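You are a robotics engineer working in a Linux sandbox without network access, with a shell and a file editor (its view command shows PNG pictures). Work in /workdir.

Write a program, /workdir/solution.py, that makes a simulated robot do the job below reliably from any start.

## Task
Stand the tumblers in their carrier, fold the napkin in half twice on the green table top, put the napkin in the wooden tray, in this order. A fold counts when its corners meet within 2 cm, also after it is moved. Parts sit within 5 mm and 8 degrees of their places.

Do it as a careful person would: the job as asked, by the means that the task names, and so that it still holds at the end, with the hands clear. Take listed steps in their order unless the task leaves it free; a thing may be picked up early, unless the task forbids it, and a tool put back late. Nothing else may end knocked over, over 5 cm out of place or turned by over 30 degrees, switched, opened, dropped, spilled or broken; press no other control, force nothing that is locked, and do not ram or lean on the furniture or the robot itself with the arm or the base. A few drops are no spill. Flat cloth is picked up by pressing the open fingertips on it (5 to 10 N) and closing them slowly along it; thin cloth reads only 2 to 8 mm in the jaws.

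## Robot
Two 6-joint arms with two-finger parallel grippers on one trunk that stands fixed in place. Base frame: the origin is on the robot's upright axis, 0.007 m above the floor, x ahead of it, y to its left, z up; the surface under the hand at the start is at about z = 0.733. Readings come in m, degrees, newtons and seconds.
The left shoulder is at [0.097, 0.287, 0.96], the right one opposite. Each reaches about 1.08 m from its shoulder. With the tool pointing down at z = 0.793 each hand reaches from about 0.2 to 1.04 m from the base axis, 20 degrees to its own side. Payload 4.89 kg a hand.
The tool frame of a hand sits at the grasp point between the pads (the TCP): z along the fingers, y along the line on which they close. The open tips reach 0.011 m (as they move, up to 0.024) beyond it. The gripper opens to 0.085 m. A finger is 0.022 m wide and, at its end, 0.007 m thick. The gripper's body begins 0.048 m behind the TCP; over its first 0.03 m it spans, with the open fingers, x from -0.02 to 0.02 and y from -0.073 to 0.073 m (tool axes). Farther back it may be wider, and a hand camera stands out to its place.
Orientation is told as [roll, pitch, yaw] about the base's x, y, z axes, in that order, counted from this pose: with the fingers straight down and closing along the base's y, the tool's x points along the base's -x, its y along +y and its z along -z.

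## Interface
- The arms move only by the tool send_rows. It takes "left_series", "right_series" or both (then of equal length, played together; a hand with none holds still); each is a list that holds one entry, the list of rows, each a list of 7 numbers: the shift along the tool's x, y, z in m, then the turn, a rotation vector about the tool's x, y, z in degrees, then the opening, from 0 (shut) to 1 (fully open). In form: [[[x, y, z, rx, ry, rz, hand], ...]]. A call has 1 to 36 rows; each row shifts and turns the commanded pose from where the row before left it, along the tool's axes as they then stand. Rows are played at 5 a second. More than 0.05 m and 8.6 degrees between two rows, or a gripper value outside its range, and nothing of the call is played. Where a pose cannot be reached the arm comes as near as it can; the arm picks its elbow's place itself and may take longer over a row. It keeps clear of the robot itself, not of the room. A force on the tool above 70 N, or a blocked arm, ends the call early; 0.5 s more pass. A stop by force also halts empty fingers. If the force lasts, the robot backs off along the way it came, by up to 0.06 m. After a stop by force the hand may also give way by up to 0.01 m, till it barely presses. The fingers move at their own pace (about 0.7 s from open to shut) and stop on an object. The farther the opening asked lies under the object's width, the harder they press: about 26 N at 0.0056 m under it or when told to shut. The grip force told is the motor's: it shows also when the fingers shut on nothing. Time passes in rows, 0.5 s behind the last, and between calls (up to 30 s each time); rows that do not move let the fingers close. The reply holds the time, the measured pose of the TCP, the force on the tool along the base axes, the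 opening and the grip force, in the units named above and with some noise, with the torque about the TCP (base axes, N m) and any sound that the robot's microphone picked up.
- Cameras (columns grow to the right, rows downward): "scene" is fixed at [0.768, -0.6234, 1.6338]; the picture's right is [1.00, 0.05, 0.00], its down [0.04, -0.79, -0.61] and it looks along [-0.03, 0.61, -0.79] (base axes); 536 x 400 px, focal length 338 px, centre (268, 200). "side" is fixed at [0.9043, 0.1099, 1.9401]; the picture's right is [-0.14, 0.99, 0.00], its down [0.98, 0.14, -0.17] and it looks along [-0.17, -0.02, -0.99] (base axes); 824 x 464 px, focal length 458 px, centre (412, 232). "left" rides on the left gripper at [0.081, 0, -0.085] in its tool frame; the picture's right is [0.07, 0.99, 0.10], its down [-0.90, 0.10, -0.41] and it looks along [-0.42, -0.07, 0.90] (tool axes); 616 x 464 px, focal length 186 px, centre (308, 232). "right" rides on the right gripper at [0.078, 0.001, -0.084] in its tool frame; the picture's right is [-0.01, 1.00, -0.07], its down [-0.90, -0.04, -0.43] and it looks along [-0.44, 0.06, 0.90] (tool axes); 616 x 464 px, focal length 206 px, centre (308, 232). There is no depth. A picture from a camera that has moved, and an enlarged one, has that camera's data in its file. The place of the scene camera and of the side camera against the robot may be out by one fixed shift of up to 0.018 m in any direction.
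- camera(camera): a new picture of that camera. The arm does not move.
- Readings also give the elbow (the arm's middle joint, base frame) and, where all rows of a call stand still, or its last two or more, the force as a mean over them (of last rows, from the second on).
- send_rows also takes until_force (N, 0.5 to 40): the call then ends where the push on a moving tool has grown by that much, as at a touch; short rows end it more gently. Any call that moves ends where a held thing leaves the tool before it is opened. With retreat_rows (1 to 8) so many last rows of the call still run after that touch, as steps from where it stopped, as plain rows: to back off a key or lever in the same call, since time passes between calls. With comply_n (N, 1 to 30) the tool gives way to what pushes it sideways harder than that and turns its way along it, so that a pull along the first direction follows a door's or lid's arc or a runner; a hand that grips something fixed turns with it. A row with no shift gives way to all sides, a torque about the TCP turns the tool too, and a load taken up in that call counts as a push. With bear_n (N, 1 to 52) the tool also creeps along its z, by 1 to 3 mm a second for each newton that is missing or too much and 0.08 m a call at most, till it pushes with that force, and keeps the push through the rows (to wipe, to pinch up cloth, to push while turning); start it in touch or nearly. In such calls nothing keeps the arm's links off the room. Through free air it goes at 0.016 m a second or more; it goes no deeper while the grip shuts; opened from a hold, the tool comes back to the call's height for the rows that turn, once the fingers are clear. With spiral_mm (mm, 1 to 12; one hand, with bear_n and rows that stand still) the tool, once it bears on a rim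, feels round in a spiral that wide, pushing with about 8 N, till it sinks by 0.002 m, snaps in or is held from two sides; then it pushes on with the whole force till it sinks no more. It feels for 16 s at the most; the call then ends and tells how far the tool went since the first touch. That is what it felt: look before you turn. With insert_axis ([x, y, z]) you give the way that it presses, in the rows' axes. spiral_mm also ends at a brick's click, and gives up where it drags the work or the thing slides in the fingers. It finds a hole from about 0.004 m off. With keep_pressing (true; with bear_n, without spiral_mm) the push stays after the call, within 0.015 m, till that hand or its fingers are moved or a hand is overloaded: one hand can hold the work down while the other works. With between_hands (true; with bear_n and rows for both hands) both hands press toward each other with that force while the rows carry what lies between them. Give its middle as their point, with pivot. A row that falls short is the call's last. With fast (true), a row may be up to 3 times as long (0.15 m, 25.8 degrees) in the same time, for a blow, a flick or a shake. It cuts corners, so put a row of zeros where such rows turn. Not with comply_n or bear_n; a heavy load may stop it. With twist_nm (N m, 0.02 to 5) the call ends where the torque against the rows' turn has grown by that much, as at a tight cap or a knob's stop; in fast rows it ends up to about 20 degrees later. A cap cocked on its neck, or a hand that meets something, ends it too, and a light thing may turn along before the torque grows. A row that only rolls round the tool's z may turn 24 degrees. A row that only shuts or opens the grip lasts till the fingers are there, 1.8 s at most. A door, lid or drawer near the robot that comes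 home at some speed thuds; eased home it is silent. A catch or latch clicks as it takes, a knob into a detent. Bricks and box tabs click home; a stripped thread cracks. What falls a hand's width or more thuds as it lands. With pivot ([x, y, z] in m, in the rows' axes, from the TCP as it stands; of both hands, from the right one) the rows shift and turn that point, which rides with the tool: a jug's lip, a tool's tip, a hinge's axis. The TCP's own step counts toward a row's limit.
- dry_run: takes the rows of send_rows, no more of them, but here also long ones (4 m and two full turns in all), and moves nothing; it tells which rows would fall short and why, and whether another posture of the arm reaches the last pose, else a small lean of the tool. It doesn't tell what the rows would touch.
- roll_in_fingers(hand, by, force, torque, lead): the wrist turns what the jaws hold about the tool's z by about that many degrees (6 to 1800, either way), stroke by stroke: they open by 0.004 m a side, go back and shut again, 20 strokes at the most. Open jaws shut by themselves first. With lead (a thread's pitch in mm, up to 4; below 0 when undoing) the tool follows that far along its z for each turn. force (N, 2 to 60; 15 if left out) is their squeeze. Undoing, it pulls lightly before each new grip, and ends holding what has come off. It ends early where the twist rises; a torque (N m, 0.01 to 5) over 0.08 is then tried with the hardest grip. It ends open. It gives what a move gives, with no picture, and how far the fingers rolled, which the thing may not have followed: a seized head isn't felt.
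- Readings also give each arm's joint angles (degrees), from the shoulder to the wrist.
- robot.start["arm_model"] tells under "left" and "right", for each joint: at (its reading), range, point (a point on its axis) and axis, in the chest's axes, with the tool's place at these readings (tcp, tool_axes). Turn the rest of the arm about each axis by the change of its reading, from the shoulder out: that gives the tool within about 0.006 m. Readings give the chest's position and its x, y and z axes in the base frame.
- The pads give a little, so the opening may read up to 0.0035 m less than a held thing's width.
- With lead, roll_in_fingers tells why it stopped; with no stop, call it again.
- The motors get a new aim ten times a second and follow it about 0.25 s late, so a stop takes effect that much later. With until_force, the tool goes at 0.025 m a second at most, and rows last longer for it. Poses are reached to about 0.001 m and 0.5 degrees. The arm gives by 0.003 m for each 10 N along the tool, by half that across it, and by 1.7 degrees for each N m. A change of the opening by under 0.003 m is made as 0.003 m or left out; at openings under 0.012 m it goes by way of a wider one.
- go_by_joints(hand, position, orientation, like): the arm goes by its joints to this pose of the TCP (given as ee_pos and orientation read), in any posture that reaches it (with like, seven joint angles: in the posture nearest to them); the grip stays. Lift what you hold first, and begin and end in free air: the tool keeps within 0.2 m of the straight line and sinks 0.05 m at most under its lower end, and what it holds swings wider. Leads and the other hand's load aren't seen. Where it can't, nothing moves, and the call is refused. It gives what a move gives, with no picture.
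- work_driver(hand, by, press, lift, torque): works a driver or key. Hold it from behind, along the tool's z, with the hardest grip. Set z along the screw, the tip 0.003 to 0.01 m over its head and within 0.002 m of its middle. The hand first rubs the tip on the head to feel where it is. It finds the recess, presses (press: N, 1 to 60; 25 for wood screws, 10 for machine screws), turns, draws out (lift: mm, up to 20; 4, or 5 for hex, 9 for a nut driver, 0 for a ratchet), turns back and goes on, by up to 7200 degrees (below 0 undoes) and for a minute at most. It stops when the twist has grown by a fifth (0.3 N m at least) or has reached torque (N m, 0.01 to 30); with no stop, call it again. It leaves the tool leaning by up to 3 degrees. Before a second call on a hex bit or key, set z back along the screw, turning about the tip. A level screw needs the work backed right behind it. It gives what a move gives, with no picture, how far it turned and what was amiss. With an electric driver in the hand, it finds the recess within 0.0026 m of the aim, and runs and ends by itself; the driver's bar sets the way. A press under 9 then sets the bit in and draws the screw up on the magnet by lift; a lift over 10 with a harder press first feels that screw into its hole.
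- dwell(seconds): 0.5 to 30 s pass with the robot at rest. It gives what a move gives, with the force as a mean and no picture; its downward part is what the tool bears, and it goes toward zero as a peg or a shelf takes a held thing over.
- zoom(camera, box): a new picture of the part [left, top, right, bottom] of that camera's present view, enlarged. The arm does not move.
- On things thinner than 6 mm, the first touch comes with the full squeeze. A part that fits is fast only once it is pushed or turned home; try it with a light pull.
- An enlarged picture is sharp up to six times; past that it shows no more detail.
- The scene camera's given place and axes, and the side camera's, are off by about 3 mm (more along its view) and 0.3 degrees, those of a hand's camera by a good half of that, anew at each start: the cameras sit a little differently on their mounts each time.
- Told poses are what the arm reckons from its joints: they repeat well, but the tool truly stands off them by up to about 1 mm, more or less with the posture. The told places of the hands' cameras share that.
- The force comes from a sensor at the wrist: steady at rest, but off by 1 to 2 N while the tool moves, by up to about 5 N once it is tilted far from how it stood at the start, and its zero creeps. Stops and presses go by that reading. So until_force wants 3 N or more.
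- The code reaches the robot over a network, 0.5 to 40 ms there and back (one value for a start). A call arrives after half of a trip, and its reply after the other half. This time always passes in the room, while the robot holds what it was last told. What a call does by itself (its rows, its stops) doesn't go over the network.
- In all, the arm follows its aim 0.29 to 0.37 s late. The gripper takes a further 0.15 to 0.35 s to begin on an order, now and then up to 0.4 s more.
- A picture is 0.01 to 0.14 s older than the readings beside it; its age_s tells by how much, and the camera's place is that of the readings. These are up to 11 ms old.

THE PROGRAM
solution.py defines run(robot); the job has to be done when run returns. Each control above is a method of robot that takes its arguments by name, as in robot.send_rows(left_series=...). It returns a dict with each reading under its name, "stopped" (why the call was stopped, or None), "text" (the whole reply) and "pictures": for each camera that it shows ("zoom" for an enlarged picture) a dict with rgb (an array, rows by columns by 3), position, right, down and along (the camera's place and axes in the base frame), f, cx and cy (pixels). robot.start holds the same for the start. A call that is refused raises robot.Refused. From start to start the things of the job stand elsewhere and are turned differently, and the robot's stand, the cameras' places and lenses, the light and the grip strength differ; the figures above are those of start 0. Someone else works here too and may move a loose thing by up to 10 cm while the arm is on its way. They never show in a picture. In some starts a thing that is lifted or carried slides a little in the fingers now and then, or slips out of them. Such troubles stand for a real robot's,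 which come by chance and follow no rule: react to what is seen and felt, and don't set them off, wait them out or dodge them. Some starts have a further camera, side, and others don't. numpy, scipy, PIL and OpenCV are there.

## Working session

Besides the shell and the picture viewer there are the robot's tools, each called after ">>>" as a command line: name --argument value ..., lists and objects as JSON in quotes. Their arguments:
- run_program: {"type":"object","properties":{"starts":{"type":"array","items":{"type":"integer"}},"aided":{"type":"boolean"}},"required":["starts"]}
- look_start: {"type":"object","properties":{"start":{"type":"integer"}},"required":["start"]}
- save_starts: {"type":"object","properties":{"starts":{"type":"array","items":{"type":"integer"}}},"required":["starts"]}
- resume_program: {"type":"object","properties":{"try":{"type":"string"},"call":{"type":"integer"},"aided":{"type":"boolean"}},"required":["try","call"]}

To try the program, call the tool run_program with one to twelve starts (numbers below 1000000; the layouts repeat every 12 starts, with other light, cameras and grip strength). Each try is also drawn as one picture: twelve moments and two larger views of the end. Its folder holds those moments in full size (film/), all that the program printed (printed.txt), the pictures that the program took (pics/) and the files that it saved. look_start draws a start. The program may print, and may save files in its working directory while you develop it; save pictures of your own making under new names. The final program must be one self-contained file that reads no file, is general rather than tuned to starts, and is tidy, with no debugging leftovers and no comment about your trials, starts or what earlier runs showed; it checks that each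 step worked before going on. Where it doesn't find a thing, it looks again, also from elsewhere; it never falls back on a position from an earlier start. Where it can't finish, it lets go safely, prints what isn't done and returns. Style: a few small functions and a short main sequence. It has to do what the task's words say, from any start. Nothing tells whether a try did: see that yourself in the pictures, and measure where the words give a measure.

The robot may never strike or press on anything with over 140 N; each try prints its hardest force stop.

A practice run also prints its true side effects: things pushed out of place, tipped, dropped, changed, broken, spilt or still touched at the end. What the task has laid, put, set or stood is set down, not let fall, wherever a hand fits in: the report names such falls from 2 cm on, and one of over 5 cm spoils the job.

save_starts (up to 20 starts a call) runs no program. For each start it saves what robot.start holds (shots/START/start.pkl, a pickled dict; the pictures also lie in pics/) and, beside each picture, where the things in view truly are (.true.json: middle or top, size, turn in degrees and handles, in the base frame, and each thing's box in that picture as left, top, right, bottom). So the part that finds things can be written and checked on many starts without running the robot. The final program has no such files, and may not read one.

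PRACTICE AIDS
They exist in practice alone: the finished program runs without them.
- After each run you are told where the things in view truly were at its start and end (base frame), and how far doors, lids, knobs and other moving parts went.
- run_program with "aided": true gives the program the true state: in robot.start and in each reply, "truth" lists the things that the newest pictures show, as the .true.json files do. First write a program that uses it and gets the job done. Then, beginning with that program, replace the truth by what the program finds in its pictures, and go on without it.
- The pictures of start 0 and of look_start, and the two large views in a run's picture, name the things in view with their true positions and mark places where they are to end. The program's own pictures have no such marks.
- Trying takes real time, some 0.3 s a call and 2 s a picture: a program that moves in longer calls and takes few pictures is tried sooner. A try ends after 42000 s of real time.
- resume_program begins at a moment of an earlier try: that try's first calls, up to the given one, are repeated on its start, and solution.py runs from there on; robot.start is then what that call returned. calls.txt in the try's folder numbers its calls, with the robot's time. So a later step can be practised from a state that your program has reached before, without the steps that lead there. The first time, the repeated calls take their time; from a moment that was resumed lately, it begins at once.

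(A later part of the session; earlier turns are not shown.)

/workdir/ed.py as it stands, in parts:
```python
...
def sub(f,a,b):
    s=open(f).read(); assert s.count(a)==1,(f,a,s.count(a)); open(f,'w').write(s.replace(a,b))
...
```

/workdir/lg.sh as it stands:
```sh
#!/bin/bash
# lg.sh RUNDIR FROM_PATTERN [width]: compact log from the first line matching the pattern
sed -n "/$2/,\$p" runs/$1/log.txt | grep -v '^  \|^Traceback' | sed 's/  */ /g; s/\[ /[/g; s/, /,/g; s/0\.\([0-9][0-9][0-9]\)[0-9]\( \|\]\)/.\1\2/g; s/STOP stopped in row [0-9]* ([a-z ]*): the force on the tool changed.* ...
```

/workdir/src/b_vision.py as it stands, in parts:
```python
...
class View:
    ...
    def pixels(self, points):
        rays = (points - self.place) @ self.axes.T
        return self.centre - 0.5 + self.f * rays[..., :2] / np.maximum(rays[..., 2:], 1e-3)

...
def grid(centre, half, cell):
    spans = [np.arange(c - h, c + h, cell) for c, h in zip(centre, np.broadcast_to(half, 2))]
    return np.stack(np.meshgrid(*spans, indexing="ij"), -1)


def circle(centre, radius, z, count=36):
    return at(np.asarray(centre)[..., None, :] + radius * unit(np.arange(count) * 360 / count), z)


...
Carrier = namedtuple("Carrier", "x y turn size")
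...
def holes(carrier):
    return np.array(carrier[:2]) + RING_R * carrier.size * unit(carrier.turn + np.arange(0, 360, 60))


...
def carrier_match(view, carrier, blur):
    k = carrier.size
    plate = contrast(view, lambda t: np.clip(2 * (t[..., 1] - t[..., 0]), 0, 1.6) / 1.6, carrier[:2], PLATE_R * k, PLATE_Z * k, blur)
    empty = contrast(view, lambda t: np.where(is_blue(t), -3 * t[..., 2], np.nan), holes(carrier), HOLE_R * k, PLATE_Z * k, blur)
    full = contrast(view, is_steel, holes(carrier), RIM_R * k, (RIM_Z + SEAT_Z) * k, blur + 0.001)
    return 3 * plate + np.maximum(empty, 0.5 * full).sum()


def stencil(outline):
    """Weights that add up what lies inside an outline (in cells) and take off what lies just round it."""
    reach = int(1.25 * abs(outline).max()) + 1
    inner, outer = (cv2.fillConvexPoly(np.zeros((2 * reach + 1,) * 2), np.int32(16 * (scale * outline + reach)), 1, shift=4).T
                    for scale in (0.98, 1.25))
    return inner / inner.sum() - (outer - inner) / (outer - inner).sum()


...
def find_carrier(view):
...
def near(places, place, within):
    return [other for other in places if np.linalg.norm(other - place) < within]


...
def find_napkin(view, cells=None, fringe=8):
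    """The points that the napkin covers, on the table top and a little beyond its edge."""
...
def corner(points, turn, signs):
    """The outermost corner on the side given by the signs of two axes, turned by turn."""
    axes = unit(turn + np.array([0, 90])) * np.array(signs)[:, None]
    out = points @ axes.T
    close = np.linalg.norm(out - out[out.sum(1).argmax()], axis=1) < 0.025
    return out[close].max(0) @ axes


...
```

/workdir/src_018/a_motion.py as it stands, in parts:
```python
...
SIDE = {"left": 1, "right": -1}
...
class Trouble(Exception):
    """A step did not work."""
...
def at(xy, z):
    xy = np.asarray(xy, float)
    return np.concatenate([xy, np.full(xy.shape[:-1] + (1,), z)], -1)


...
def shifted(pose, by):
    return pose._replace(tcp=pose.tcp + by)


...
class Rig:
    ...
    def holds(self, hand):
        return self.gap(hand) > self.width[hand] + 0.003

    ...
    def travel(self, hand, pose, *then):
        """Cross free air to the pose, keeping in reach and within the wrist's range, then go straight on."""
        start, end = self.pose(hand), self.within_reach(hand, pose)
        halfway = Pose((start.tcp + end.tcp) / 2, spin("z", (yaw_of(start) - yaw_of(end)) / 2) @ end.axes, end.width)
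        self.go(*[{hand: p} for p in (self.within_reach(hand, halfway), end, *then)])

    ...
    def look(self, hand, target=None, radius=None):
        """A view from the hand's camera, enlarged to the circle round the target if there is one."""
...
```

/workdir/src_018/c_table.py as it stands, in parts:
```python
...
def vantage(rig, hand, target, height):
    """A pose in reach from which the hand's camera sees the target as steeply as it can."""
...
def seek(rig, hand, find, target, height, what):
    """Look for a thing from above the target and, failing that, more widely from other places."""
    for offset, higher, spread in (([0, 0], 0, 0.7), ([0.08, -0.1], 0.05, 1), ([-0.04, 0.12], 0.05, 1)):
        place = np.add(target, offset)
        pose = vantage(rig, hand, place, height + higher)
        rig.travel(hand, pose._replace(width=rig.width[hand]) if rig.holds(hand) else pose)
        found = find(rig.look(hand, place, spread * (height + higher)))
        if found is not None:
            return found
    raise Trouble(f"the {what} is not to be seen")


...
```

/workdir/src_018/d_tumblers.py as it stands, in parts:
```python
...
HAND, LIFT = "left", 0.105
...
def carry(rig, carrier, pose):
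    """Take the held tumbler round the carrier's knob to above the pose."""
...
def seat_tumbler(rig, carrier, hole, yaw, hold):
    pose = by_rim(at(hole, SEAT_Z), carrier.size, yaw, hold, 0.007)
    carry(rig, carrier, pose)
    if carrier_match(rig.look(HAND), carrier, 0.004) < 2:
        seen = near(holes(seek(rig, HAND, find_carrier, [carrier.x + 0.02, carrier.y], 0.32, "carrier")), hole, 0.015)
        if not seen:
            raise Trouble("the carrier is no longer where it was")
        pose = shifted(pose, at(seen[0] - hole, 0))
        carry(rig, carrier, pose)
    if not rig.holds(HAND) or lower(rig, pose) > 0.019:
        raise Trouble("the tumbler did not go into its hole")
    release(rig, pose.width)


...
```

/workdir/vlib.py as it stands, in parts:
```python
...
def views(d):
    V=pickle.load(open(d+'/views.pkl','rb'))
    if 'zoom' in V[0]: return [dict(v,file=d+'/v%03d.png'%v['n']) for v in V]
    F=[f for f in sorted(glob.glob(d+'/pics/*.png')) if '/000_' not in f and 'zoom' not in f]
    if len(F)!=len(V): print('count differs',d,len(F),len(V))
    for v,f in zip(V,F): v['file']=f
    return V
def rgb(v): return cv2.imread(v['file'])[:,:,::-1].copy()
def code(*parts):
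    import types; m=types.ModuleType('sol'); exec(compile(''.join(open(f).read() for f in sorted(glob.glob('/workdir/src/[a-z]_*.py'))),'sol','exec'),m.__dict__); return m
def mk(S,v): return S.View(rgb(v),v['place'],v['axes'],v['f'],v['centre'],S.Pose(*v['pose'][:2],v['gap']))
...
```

```bash
cd /workdir && ./lg.sh 020_start203 "NOTE lane" 260 | head -64
```

```text
NOTE lane 0.00017162732345443743 0.35199999809265137
#120 t190.5 see_napkin/seek/travel r [.175 -.009 .425] F[0.0,-0.3,1.1] w.084 
#121 LOOK right fold_napkin see_napkin seek NAP [[62,211,1],[61,-141,1],[418,-142,1],[419,211,1]]
#122 LOOK right fold_napkin see_napkin seek NAP [[62,211,1],[61,-141,1],[418,-142,1],[419,211,1]]
NOTE shape Square(centre=([0.2418,0.034 ]),turn=(-0.25),sides=([0.3641,.352])) 0.9747289193097842
#123 t193.5 fold_napkin/bring_to_edge/slide l [.116 .138 .048] F[-0.1,0.7,-0.1] w.076 r [.118 -.070 .048] F[0.0,-0.5,0.1] w.075 
#124 LOOK right fold_napkin bring_to_edge slide NAP [[62,211,1],[61,-141,1],[418,-142,1],[419,211,1]]
#125 t195.5 fold_napkin/bring_to_edge/slide {'until_force': 4} l [.116 .139 .017] F[-0.8,0.2,0.3] w.076 r [.116 -.069 .017] F[0.0,-0.5,1.0] w.076 
#126 t196.8 bring_to_edge/slide/grip {'bear_n': 5} l [.116 0.139 .014] F[-1.1,-0.2,6.1] w.076 r [.116 -.069 .015] F[-0.3,-0.8,3.9] w.076 
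#127 t198.9 fold_napkin/bring_to_edge/slide {'bear_n': 5} l [.032 .105 .014] F[1.4,0.4,5.2] w.076 r [.031 -.104 .014] F[1.8,0.5,6.1] w.076 
#128 t200.2 bring_to_edge/slide/rise l [.030 0.106 .117] F[-0.6,-0.4,-0.5] w.076 r [.030 -.105 .117] F[0.0,-0.3,0.0] w.076 
#129 LOOK left persist fold_napkin bring_to_edge NAP [[-16,179,-14],[-20,-176,-12],[334,-176,1],[334,178,1]]
#130 LOOK right persist fold_napkin bring_to_edge NAP [[-16,179,-14],[-20,-176,-12],[334,-176,1],[334,178,1]]
NOTE seen [[-0.02,.176],[-0.024,-0.172]]
#131 t204.5 fold_napkin/first_fold/take_overhang l [-.039 .156 .006] F[-1.5,-0.8,4.4] w.045 r [-.039 -.152 .006] F[1.8,-0.8,0.6] w.045 
#132 t206.6 fold_napkin/first_fold/take_overhang l [-.009 0.157 .032] F[-1.8,-1.4,3.0] w.045 r [-.009 -.153 .032] F[2.2,-0.2,-0.8] w.045 
#133 t207.7 fold_napkin/first_fold/take_overhang l [-.018 .157 .022] F[-1.9,-1.1,4.6] w.020 r [-.018 -.152 .023] F[2.5,-0.2,1.0] w.020 
#134 t209.0 fold_napkin/first_fold/take_overhang l [-.024 .157 .018] F[-1.7,-1.4,4.2] w.001 r [-.024 -.153 .016] F[2.1,0.4,0.8] w.001 
#135 t209.9 fold_napkin/first_fold/take_overhang l [-.024 .157 .033] F[-1.9,-1.4,3.4] w.001 r [-.024 -.153 .033] F[1.9,-0.7,-0.1] w.001 
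NOTE gaps [0.0017,.001]
#136 t215.6 persist/fold_napkin/first_fold l [-.071 .158 .284] F[-0.7,-0.8,2.4] w.001 r [-0.071 -.152 .284] F[1.4,-0.1,0.7] w.001 
#137 t219.7 persist/fold_napkin/first_fold l [0.251 .156 .177] F[-1.2,-1.4,2.1] w.001 r [.251 -.152 .177] F[1.0,-0.4,0.0] w.001 
#138 t222.2 persist/fold_napkin/first_fold l [.134 .157 0.151 ] F[-0.9,-1.6,1.8] w.001 r [.134 -.153 .151] F[1.4,-0.1,0.6] w.001 
NOTE gaps [0.0017,.001]
#139 LOOK left first_fold lay_over see_ends NAP [[136,177,148],[136,-174,147],[34,-159,1],[59,194,1]]
#140 LOOK right first_fold lay_over see_ends NAP [[136,177,148],[136,-174,147],[34,-159,1],[59,194,1]]
NOTE ends [[0.059,0.193],[0.037,-0.163]]
#141 t224.4 fold_napkin/first_fold/lay_over l [.105 .170 .094] F[-0.1,-1.8,3.0] w.001 r [.082 -.140 .095] F[1.2,-0.4,0.2] w.001 
NOTE gaps [0.0017,.001]
#142 LOOK left first_fold lay_over see_ends NAP [[108,190,92],[85,-161,91],[34,-159,1],[59,194,1]]
#143 LOOK right first_fold lay_over see_ends NAP [[108,190,92],[85,-161,91],[34,-159,1],[59,194,1]]
NOTE ends [[0.057,0.194],[0.037,-0.162]]
#144 t226.4 fold_napkin/first_fold/lay_over l [.070 .171 .035] F[-0.5,-1.6,2.6] w.001 r [.050 -.139 .035] F[1.6,0.0,0.6] w.001 
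NOTE lean 30.0
#145 SNAP half NAP [[73,191,33],[52,-160,31],[40,-163,1],[63,196,1]]
#146 t228.1 lay_over/let_go/grip l [.070 .171 .035] F[0.0,-1.6,2.4] w.029 r [.050 -.139 .035] F[1.5,0.1,0.4] w.030 
#147 t229.4 first_fold/lay_over/let_go l [.049 .171 .047] F[-0.8,-1.5,2.0] w.029 r [0.03 -.139 .047] F[1.9,0.1,0.0] w.030 
#148 t230.5 lay_over/let_go/rise l [.050 .171 .119] F[-0.5,-1.2,1.6] w.029 r [.029 -.139 .119] F[0.8,0.3,-0.1] w.030 
#149 t231.6 lay_over/park/rise l [0.05 .171 .180] F[-1.0,-1.5,1.5] w.029 
#150 t234.7 first_fold/lay_over/park l [-.020 .419 0.25 ] F[-0.1,-0.6,-0.6] w.085 
#151 t237.6 see_napkin/seek/travel r [0.175 -.010 0.426 ] F[-0.1,-0.4,-0.1] w.085 
#152 LOOK right fold_napkin see_napkin seek NAP [[60,194,1],[30,-161,1],[37,-161,1],[63,196,1]]
#153 LOOK right fold_napkin see_napkin seek NAP [[60,194,1],[30,-161,1],[37,-161,1],[63,196,1]]
NOTE shape Square(centre=([0.1264,.009]),turn=(-4.25),sides=([0.1666,.359])) 0.9672382673342906
#154 t240.4 persist/fold_napkin/slide r [.126 .010 .048] F[0.3,-0.3,0.2] w.076 
#155 LOOK right persist fold_napkin slide NAP [[60,194,1],[30,-161,1],[37,-161,1],[63,196,1]]
#156 t242.4 persist/fold_napkin/slide {'until_force': 4} r [.126 .009 .017] F[0.4,-0.3,0.6] w.076 
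#157 t243.7 fold_napkin/slide/grip {'bear_n': 5} r [.126 .009 .015] F[-1.1,0.0,6.4] w.077 
#158 t248.4 persist/fold_napkin/slide {'bear_n': 5} r [0.191 -.000 .015] F[0.3,0.5,4.2] w.076 
#159 t249.7 fold_napkin/slide/rise r [.190 .000 .117] F[0.4,-0.3,-0.5] w.076 
#160 t252.9 see_napkin/seek/travel r [.175 -.007 .425] F[0.8,-0.3,-0.5] w.085 
#161 LOOK right fold_napkin see_napkin seek NAP [[14,-78,1],[359,-90,1],[360,-83,1],[11,-73,1]]
#162 LOOK right fold_napkin see_napkin seek NAP [[14,-78,1],[359,-90,1],[360,-83,1],[11,-73,1]]
NOTE shape Square(centre=([0.1925,-.000]),turn=(-2.0),sides=([0.3578,.169])) 0.944174023905109
#163 t255.7 fold_napkin/bring_to_edge/slide r [.070 .000 .048] F[0.1,-0.6,-0.2] w.076 
#164 LOOK right fold_napkin bring_to_edge slide NAP [[14,-78,1],[359,-90,1],[360,-83,1],[11,-73,1]]
#165 t257.7 fold_napkin/bring_to_edge/slide {'until_force': 4} r [.070 -.000 .017] F[-0.4,-0.2,1.1] w.076 
#166 t259.0 bring_to_edge/slide/grip {'bear_n': 5} r [.070 -.000 .015] F[0.1,0.0,2.7] w.076 
#167 t260.3 fold_napkin/bring_to_edge/slide {'bear_n': 5} r [.031 .000 .015] F[1.7,0.3,3.9] w.076 
#168 t261.6 bring_to_edge/slide/rise r [.031 -.000 .118] F[0.4,-0.2,-0.8] w.076 
#169 LOOK right persist fold_napkin bring_to_edge NAP [[-22,-80,-1],[324,-91,1],[325,-84,1],[-22,-75,-7]]
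NOTE seen [[-0.024,.062],[-0.022,-.077]]
NOTE TROUBLE the napkin did not follow the fingers
#170 t262.6 persist/free_hands/grip l [-.020 .419 .250] F[-0.3,0.0,-0.2] w.085 
```

```bash
cd /workdir && python3 - <<'E'
from vlib import *
import os
for d in sorted(glob.glob('runs/01[6-9]_*')+glob.glob('runs/02*')):
    if not os.path.exists(d+'/views.pkl'): continue
    V=[v for v in views(d) if 'see_ends' in v['who'] and v['hand']=='left' and v['truth']['napkin']]
    s=d[5:]
    for f in ('first_fold','second_fold'):
        W=[v for v in V if f in v['who']]
        if W:
            c=W[0]['truth']['napkin'][0]['own_corners']*1000; lo=c[c[:,2]<30]; hi=c[c[:,2]>=30]
            if len(lo)==2 and len(hi)==2:
                lo=lo[np.argsort(-lo[:,1])]; s+='  %s x %4.0f %4.0f dy %4.0f w %3.0f'%(f[:3],*lo[:,0],lo[:,1].mean()-hi[:,1].mean(),lo[0,1]-lo[1,1])
    print(s)
E
ls runs/020_start203/*.jpg; python3 - <<'E'
import cv2,numpy as np
d='/workdir/runs/020_start203/'
ims=[cv2.imread(d+f) for f in ('v139.png','v140.png','v142.png','v143.png','d145_half.jpg','v153.png')]
ims=[cv2.resize(i,(520,390)) for i in ims]
cv2.imwrite('/workdir/v/a.png',np.vstack([np.hstack(ims[:3]),np.hstack(ims[3:])]))
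E
```

```text
016_start147
016_start149
016_start156
016_start163
016_start164
017_start168
017_start169
017_start170
017_start171
017_start172
017_start173
018_start174  fir x   30   32 dy   -4 w 352  sec x  206  207 dy    3 w   0
018_start175  fir x   40   46 dy   -8 w 354  sec x  205  204 dy   -9 w   1
018_start176  fir x   37   37 dy   -2 w 353  sec x  207  206 dy    1 w   2
018_start177  fir x   48   46 dy    1 w 349  sec x  203  204 dy    1 w   4
018_start178  fir x   36   50 dy  -11 w 352  sec x  211  211 dy    7 w   2
018_start179  fir x   37   41 dy   -5 w 354  sec x  208  207 dy    0 w   3
019_start180  fir x   30   29 dy   -2 w 353  sec x  203  204 dy    1 w   2
019_start181  fir x   25   34 dy   -9 w 353  sec x  204  205 dy   -3 w   5
019_start182  fir x   42   29 dy    7 w 353  sec x  208  208 dy    3 w   8
019_start183  fir x   27   42 dy  -10 w 351  sec x  206  209 dy    1 w   1
019_start184  fir x   59   47 dy    9 w 354  sec x  206  203 dy   -1 w   6
019_start185  fir x   41   42 dy   -3 w 350  sec x  210  212 dy   -3 w  10
019_start187  fir x   30   28 dy   -1 w 353  sec x  206  207 dy    6 w   4
019_start189  fir x   33   35 dy   -1 w 351  sec x  198  201 dy   -7 w  13
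020_start194  fir x   34   28 dy    3 w 353  sec x  208  208 dy    0 w   1
020_start195  fir x   56   54 dy    2 w 353  sec x  207  204 dy   -0 w   7
020_start197  fir x   45   44 dy   -3 w 350  sec x  209  208 dy    7 w   0
020_start198
020_start200  fir x   45   45 dy   -1 w 356  sec x  204  203 dy   -6 w   3
020_start201  fir x   54   38 dy   15 w 349  sec x  204  200 dy   -2 w   2
020_start202  fir x   32   28 dy    1 w 353  sec x  210  209 dy    6 w   1
020_start203  fir x   59   34 dy   16 w 353
runs/020_start203/d145_half.jpg
```

View /workdir/v/a.png

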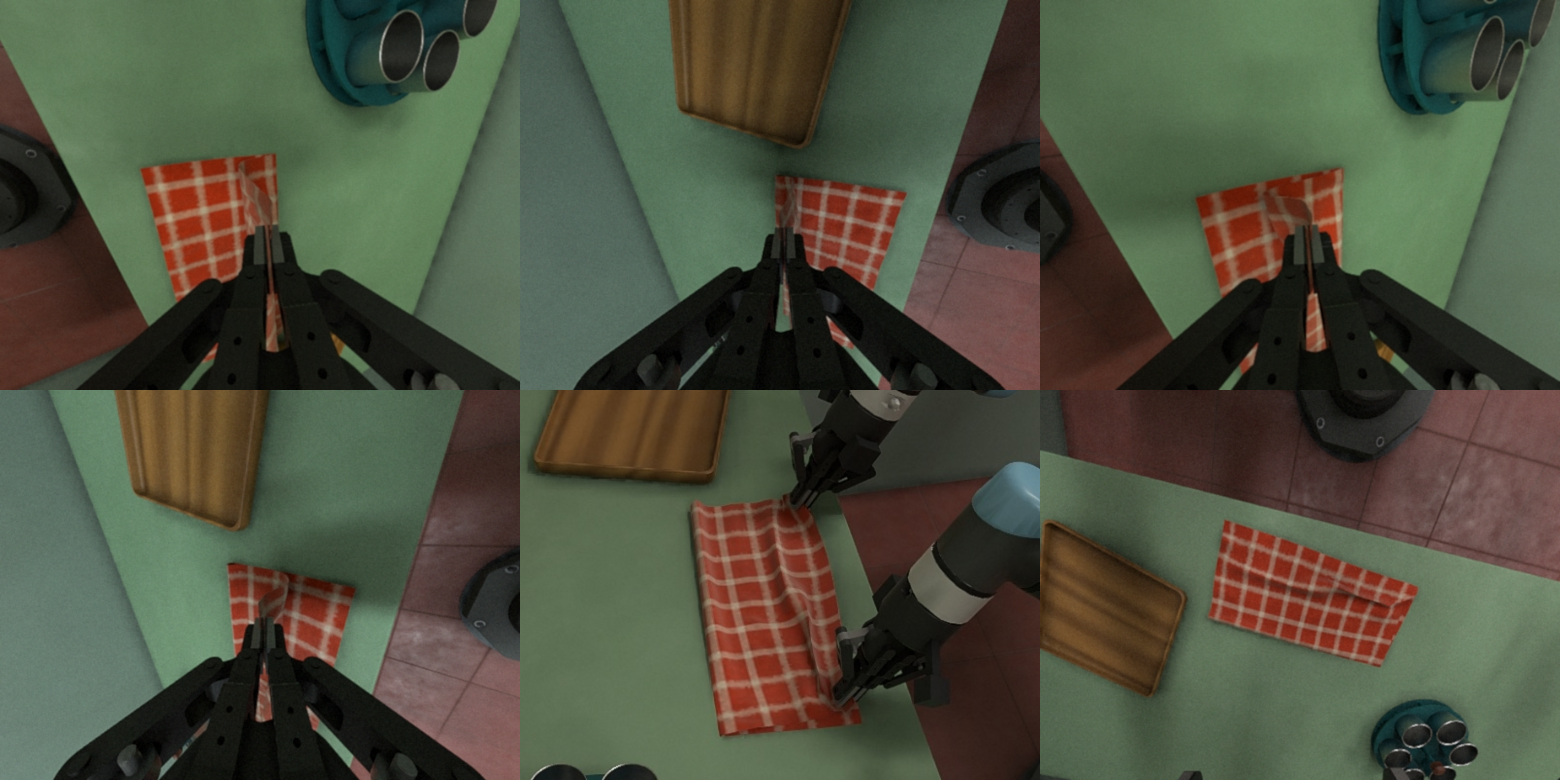

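```bash
cd /workdir && cp -r src src_020 && cat folds.py && python3 folds.py 020 && python3 - <<'E'
from ed import *
sub('src/b_vision.py','''def stencil(outline):''','''def carrier_stays(view, carrier):
    """Whether the carrier fits the view better at its known place than anywhere round it."""
    others = [Carrier(*place, *carrier[2:]) for place in grid(carrier[:2], 0.11, 0.02).reshape(-1, 2)]
    return max([carrier, *others], key=lambda guess: carrier_match(view, guess, 0.004)) is carrier


def stencil(outline):''')
sub('src/d_tumblers.py','''    if carrier_match(rig.look(HAND), carrier, 0.004) < 2:
        seen = near(holes(seek(rig, HAND, find_carrier, [carrier.x + 0.02, carrier.y], 0.32, "carrier")), hole, 0.015)
        if not seen:
            raise Trouble("the carrier is no longer where it was")
        pose = shifted(pose, at(seen[0] - hole, 0))
        carry(rig, carrier, pose)
''','''    if not carrier_stays(rig.look(HAND), carrier):
        raise Trouble("the carrier is no longer where it was")
''')
sub('src/c_table.py','''        pose = vantage(rig, hand, place, height + higher)
        rig.travel(hand, pose._replace(width=rig.width[hand]) if rig.holds(hand) else pose)
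''','''        rig.travel(hand, vantage(rig, hand, place, height + higher))
''')
E
cat > hov.py <<'E'
from vlib import *
import sys,os,time
from multiprocessing import Pool
S=code()
def one(d):
    out=[]; rng=np.random.default_rng(0); last=None
    if not os.path.exists(d+'/views.pkl'): return out
    for v in views(d):
        if 'zoom' not in v: return out
        if v['zoom'] and v['who'][-2]=='stand_tumbler': last=v
        if v['who'][-1]=='seat_tumbler' and last:
            c=S.find_carrier(mk(S,last)); V=mk(S,v); t=time.time(); ok=S.carrier_stays(V,c); t=time.time()-t
            out.append((ok,t,*[S.carrier_stays(V,c._replace(x=c.x+r*np.cos(a),y=c.y+r*np.sin(a))) for r in (0.002,0.004,0.008,0.015,0.03,0.05,0.066,0.1) for a in [rng.uniform(0,6.3)]]))
    return out
R=sum(Pool(4).map(one,sorted(glob.glob('runs/01[4-9]_*')+glob.glob('runs/02*'))),[])
print(len(R),np.array(R,float).mean(0))
E
python3 hov.py
```

```text
# folds.py RUNPREFIX : corner spread (mm) after each stage, from aided logs
import sys,re,glob,numpy as np
for d in sorted(glob.glob('runs/%s*'%sys.argv[1])):
    L=open(d+'/log.txt').read().split('\n'); out=[]; want=None
    for l in L:
        m=re.search(r'NAP (\[.*)',l); P=np.array(eval(m.group(1))) if m else None
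        if l.startswith('NOTE lean'): lean=l.split()[-1]
        if l.startswith('NOTE ends'): ends=np.array(eval(l[10:]))*1000
        if 'SNAP half' in l: want=1
        elif want and P is not None and 'see_napkin' in l:
            want=None
            if np.ptp(P[:,1])>200: out.append('F1 L%s R%s'%((P[0]-P[3])[:2].tolist(),(P[1]-P[2])[:2].tolist()))
            else: out.append('F2 lean%s x-seen%s y%s'%(lean,(P[:,0]-round(ends[1,0])).tolist(),(P[:,1]-P[1,1]).tolist()))
        if l.startswith('NOTE tray'): tray=[float(x) for x in re.findall(r'-?\d+\.\d*',l)]
        if l.startswith('NOTE end ') and 'None' not in l:
            e=np.array([float(x) for x in re.findall(r'-?\d+\.\d*',l)])-tray
            if abs(e[1])<.15: out.append('T(%d,%d,%d)'%(e[0]*1e3,e[1]*1e3,(e[2]+45)%90-45))
        if 'TROUBLE' in l and 'F1' in str(out): out.append(l[13:40])
        if P is not None: last=P
    print(d[-3:],*out,'END spread %.0f'%np.linalg.norm(last[:,None]-last,axis=2).max())
194 F1 L[3, 3] R[0, 0] F2 lean-19.0 x-seen[2, 3, 3, -1] y[4, 0, 1, 2] T(11,1,0) T(0,0,0) END spread 14
195 F1 L[0, 3] R[-7, 3] F2 lean-29.0 x-seen[-3, -2, 0, -9] y[2, 0, 7, 1] T(5,0,2) T(1,0,0) END spread 16
197 F1 L[-2, 2] R[3, -4] F2 lean-21.0 x-seen[-1, 2, 2, -2] y[4, 0, 1, 8] T(4,0,0) END spread 10
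198 END spread 502
200 F1 L[-4, -1] R[-3, 1] F2 lean-14.0 x-seen[-2, 0, 1, -2] y[5, 0, 4, 7] T(1,-9,0) T(0,-2,0) END spread 9
201 F1 L[0, 2] R[0, 2] F2 lean-17.0 x-seen[2, 1, 3, 1] y[3, 0, 1, 9] T(-5,-1,0) T(0,0,0) END spread 10
202 F1 L[2, 3] R[0, 0] F2 lean-18.0 x-seen[1, 0, 1, -3] y[3, 0, 1, 2] T(0,-3,1) END spread 11
203 F1 L[-3, -2] R[-7, 0] the napkin did not follow t the napkin did not follow t the napkin is not between t the napkin did not follow t END spread 109
169 [1.     0.0638 1.     0.9763 0.4497 0.0059 0.     0.     0.0059 0.    ]
```

```bash
cd /workdir && python3 - <<'E'
from vlib import *
import os
S=code(); R=[]
for d in sorted(glob.glob('runs/01[7-9]_*')+glob.glob('runs/02*')):
    if not os.path.exists(d+'/views.pkl'): continue
    for v in views(d):
        if v['who'][-1]!='bring_to_edge' or not v['truth']['napkin']: continue
        c=v['truth']['napkin'][0]['own_corners']; P=S.find_napkin(mk(S,v))
        if P is None: print(d,v['n'],None); continue
        band=P[(P[:,0]>0.004)&(P[:,0]<0.03)]
        full=np.ptp(c[:,1])>0.25; near=c[np.argsort(c[:,0])[:2]]
        for side in ([S.SIDE[v['hand']]] if full else [1,-1]):
            old=S.corner(P,0,[-1,side]); y=side*(side*band[:,1]).max(); x=P[abs(P[:,1]-(y-side*0.019))<0.012,0].min()
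            t=near[np.argmax(side*near[:,1])] if full or side<0 else [np.nan]*3
            R.append((d[-3:],v['n'],full,side,*(1000*np.array([old[0],x,t[0],t[2],old[1]-t[1],y-t[1],y-old[1]])).round()))
for full,side in ((1,1),(1,-1),(0,1),(0,-1)):
    A=np.array([r[4:] for r in R if r[2]==full and r[3]==side and not(r[0]=='203' and r[1]>170)])
    print(full,side,len(A)); print(np.percentile(A,[0,50,100],axis=0))
for r in R:
    if r[0]=='203': print(r[:4],np.array(r[4:]))
E
```

```text
Traceback (most recent call last):
  File "<stdin>", line 13, in <module>
ValueError: zero-size array to reduction operation maximum which has no identity
```

```bash
cd /workdir && cat > edge.py <<'E'
from vlib import *
import os
S=code(); R=[]
for d in sorted(glob.glob('runs/01[7-9]_*')+glob.glob('runs/02*')):
    if not os.path.exists(d+'/views.pkl'): continue
    for v in views(d):
        if v['who'][-1]!='bring_to_edge' or not v['truth']['napkin']: continue
        c=v['truth']['napkin'][0]['own_corners']; P=S.find_napkin(mk(S,v))
        if P is None: print(d,v['n'],None); continue
        band=P[(P[:,0]>0.004)&(P[:,0]<0.03)]
        if not len(band): print(d,v['n'],'noband',c[:,0]); continue
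        full=np.ptp(c[:,1])>0.25; near=c[np.argsort(c[:,0])[:2]]
        for side in ([S.SIDE[v['hand']]] if full else [1,-1]):
            old=S.corner(P,0,[-1,side]); y=side*(side*band[:,1]).max(); x=P[abs(P[:,1]-(y-side*0.019))<0.012,0].min()
            t=near[np.argmax(side*near[:,1])] if full or side<0 else [np.nan]*3
            R.append((d[-3:],v['n'],full,side,*(1000*np.array([old[0],x,t[0],t[2],old[1]-t[1],y-t[1],y-old[1]])).round()))
for full,side in ((1,1),(1,-1),(0,1),(0,-1)):
    A=np.array([r[4:] for r in R if r[2]==full and r[3]==side and not(r[0]=='203' and r[1]>170)])
    print(full,side,len(A)); print(np.percentile(A,[0,50,100],axis=0))
for r in R:
    if r[0]=='203': print(r[:4],np.array(r[4:]))
E
python3 edge.py
```

```text
runs/020_start203 219 noband [ 0.0258 -0.0205  0.054   0.0028]
1 1 27
[[-26. -26. -25. -15.  -4.  -3.   0.]
 [-22. -22. -21.  -9.  -2.  -1.   2.]
 [-18. -18. -16.  -3.   0.   1.   4.]]
1 -1 27
[[-26. -26. -26. -12.  -1.  -1.  -4.]
 [-24. -24. -22.  -5.   2.   1.   0.]
 [-18. -18. -14.   6.   4.   2.   2.]]
0 1 28
[[-24. -24.  nan  nan  nan  nan   0.]
 [-22. -22.  nan  nan  nan  nan   2.]
 [ -8.  -8.  nan  nan  nan  nan  20.]]
0 -1 28
[[-26.  -26.  -24.   -9.   -1.   -3.   -4. ]
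 [-24.  -24.  -21.   -3.    2.    0.5  -2. ]
 [-12.  -12.  137.    1.    5.    4.    2. ]]
('203', 129, np.True_, 1) [-20. -20. -16. -14.  -2.  -0.   2.]
('203', 130, np.True_, -1) [-24. -24. -20. -12.   3.   1.  -2.]
('203', 169, np.False_, 1) [-24. -24.  nan  nan  nan  nan  20.]
('203', 169, np.False_, -1) [-22. -22. -22.  -1.   2.   4.   2.]
('203', 183, np.False_, 1) [ -6. -20.  nan  nan  nan  nan   0.]
('203', 183, np.False_, -1) [-30. -30. -25. -15.   5.   1.  -4.]
('203', 198, np.False_, 1) [-10. -12.  nan  nan  nan  nan   0.]
('203', 198, np.False_, -1) [-30. -30. -24. -25.  12.   6.  -6.]
```

```bash
cd /workdir && cat >> edge.py <<'E'
for r in R:
    if r[5]>-17 or r[6]>0: print(r[:4],np.array(r[4:]))
E
python3 edge.py | tail -5; python3 - <<'E'
from vlib import *
S=code()
ims=[]
for d,n in (('020_start203',169),('020_start203',183)):
    v=[v for v in views('runs/'+d) if v['n']==n][0]; V=mk(S,v); P=S.find_napkin(V); im=rgb(v)[:,:,::-1].copy(); im2=im.copy()
    for u in V.pixels(S.at(P,0.003)).round().astype(int): cv2.circle(im2,tuple(map(int,u)),0,(255,255,0))
    ims.append(np.hstack([im,im2])[:330])
cv2.imwrite('v/a.png',np.vstack(ims))
E
```

```text
('203', 198, np.False_, -1) [-30. -30. -24. -25.  12.   6.  -6.]
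('170', 262, np.False_, 1) [-8. -8. nan nan nan nan  0.]
('170', 262, np.False_, -1) [-12. -12. 137.   1.   0.   0.   0.]
('185', 169, np.False_, 1) [-18. -16.  nan  nan  nan  nan   2.]
('203', 198, np.False_, 1) [-10. -12.  nan  nan  nan  nan   0.]
```

View /workdir/v/a.png

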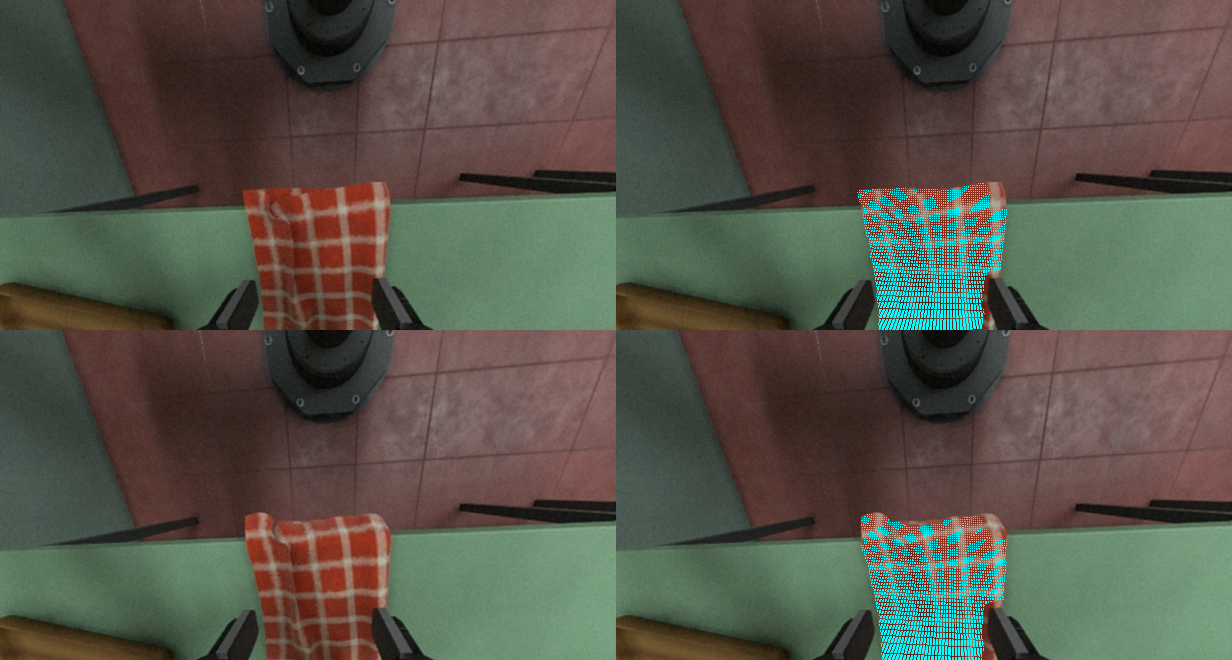

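```bash
cd /workdir && cat > grow.py <<'E'
# grow.py RUNPREFIX: corners relative to their mean (along the diagonal, across, z) at each look after fold 2
from vlib import *
import sys,os
for d in sorted(glob.glob('runs/%s*'%sys.argv[1])):
    V=[v for v in views(d) if v['truth']['napkin']]
    i=[k for k,v in enumerate(V) if 'second_fold' in v['who']]
    if not i: continue
    out=[]; last=None
    for v in V[i[-1]+1:]:
        t=v['truth']['napkin'][0]; c=t['own_corners']*1000
        if last is not None and abs(c-last).max()<1.5: continue
        last=c; m=c.mean(0); a=(m-t.get('centre',t.get('top'))*1000)[:2]; a/=np.linalg.norm(a); b=np.array([-a[1],a[0]])
        f=lambda x:' '.join('%d'%round(q) for q in x)
        out.append('%s %2.0f a(%s) c(%s)%s'%(v['who'][0][:4],np.linalg.norm(c[:,None]-c,axis=2).max(),f((c-m)[:,:2]@a),f((c-m)[:,:2]@b),' z(%s)'%f(c[:,2]) if np.ptp(c[:,2])>3 else ''))
    print(d[-3:],' | '.join(out))
E
python3 grow.py 020 | grep -v ^203; python3 grow.py 019
```

```text
194 fold  6 a(-1 2 1 -2) c(2 -1 0 -2) z(3 2 1 6) | pers  8 a(-2 2 2 -3) c(3 -1 0 -2) z(3 2 1 6) | pers 12 a(-3 4 5 -5) c(1 1 2 -4) z(8 7 5 11) | pers 13 a(-4 3 5 -5) c(0 2 2 -4) z(8 7 5 11)
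195 fold 12 a(1 3 -1 -3) c(0 -1 6 -5) z(3 2 1 5) | pers 12 a(1 2 0 -4) c(0 -1 6 -5) z(3 2 1 5) | pers 14 a(0 3 1 -4) c(1 0 6 -6) z(8 7 6 10) | pers 15 a(1 3 1 -5) c(0 0 6 -7) z(8 7 6 10)
197 fold 10 a(-2 4 3 -5) c(0 -2 0 2) z(2 1 0 3) | pers  9 a(-1 3 3 -5) c(0 -1 0 1) z(2 0 0 3) | pers 10 a(-2 4 4 -6) c(-1 -1 3 -1)
200 fold  8 a(-1 3 1 -3) c(-1 -2 1 2) z(2 0 0 3) | pers  8 a(-2 3 2 -4) c(0 -2 1 1) z(2 0 0 3) | pers  9 a(0 3 2 -4) c(-1 0 3 -2) z(6 5 5 8) | pers 10 a(0 3 2 -5) c(0 -1 3 -2) z(6 5 5 8)
201 fold 10 a(0 2 2 -4) c(0 -3 -1 4) z(3 2 1 5) | pers  9 a(0 2 2 -4) c(-1 -1 0 3) z(3 1 1 6) | pers  9 a(-1 4 0 -4) c(0 0 0 0) z(13 11 6 13) | pers  9 a(0 4 0 -4) c(0 0 -1 1) z(10 7 6 11)
202 fold  6 a(0 1 1 -2) c(2 -1 1 -2) z(2 1 0 5) | pers  7 a(-1 1 1 -2) c(2 0 1 -2) z(2 1 0 5) | pers 11 a(-1 2 3 -4) c(1 1 2 -4) z(8 7 5 10)
180 fold 10 a(-4 2 4 -3) c(3 0 -1 -1) z(3 2 0 5) | pers 10 a(-3 2 5 -3) c(4 0 -1 -2) z(3 2 0 5) | pers 14 a(-4 4 6 -5) c(3 1 0 -4) z(9 9 5 11)
181 fold  8 a(-3 0 3 -1) c(3 0 -2 -2) z(3 2 1 6) | pers  9 a(-3 0 4 -1) c(3 0 -2 -2) z(3 2 1 6) | pers 13 a(-5 0 5 0) c(3 2 -1 -4) z(2 1 -6 5) | pers  9 a(-5 4 4 -2) c(0 2 1 -3) z(8 7 6 12) | pers 10 a(-5 4 4 -3) c(0 2 0 -3) z(8 7 6 12)
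182 fold 14 a(-3 -1 4 -1) c(-3 7 1 -6) z(2 2 1 5) | pers 14 a(-3 -1 5 -1) c(-2 7 1 -7) z(2 2 1 5) | pers 19 a(-6 0 8 -2) c(-4 10 4 -9) z(8 9 5 9) | pers 19 a(-5 0 8 -3) c(-4 9 5 -10) z(8 8 5 9)
183 fold 13 a(-5 2 5 -3) c(4 1 2 -7) z(3 3 2 5) | pers 14 a(-5 3 6 -4) c(4 1 2 -8) | pers 18 a(-8 5 8 -5) c(3 3 4 -9)
184 fold  7 a(-1 -2 2 0) c(-1 4 -2 -2) z(2 2 1 5) | pers  8 a(-2 -1 2 0) c(0 5 -2 -3) z(2 2 1 5) | pers 10 a(-2 1 2 -1) c(-2 5 1 -4) z(7 6 5 11)
185 fold 16 a(-6 -1 8 -1) c(5 5 0 -10) | pers 16 a(-7 -1 8 -1) c(4 5 0 -10) | pers 18 a(-6 0 8 -3) c(4 6 3 -12) | pers 19 a(-5 1 8 -3) c(4 6 3 -12)
187 fold 12 a(-4 2 6 -4) c(1 2 1 -4) z(4 3 1 7) | pers 13 a(-3 2 6 -4) c(1 2 1 -5) z(4 3 1 7) | pers 16 a(-6 4 7 -5) c(0 4 3 -7) z(10 10 6 11) | pers 16 a(-6 4 7 -6) c(0 4 2 -7) z(10 10 6 11)
189 fold 20 a(-7 -3 7 3) c(9 2 -5 -5) | pers 21 a(-7 -2 7 2) c(10 1 -6 -6) | pers 19 a(-8 -1 6 3) c(8 2 -3 -7) z(8 7 6 11) | pers 19 a(-8 -1 6 3) c(8 2 -3 -7) z(8 7 6 11)
```

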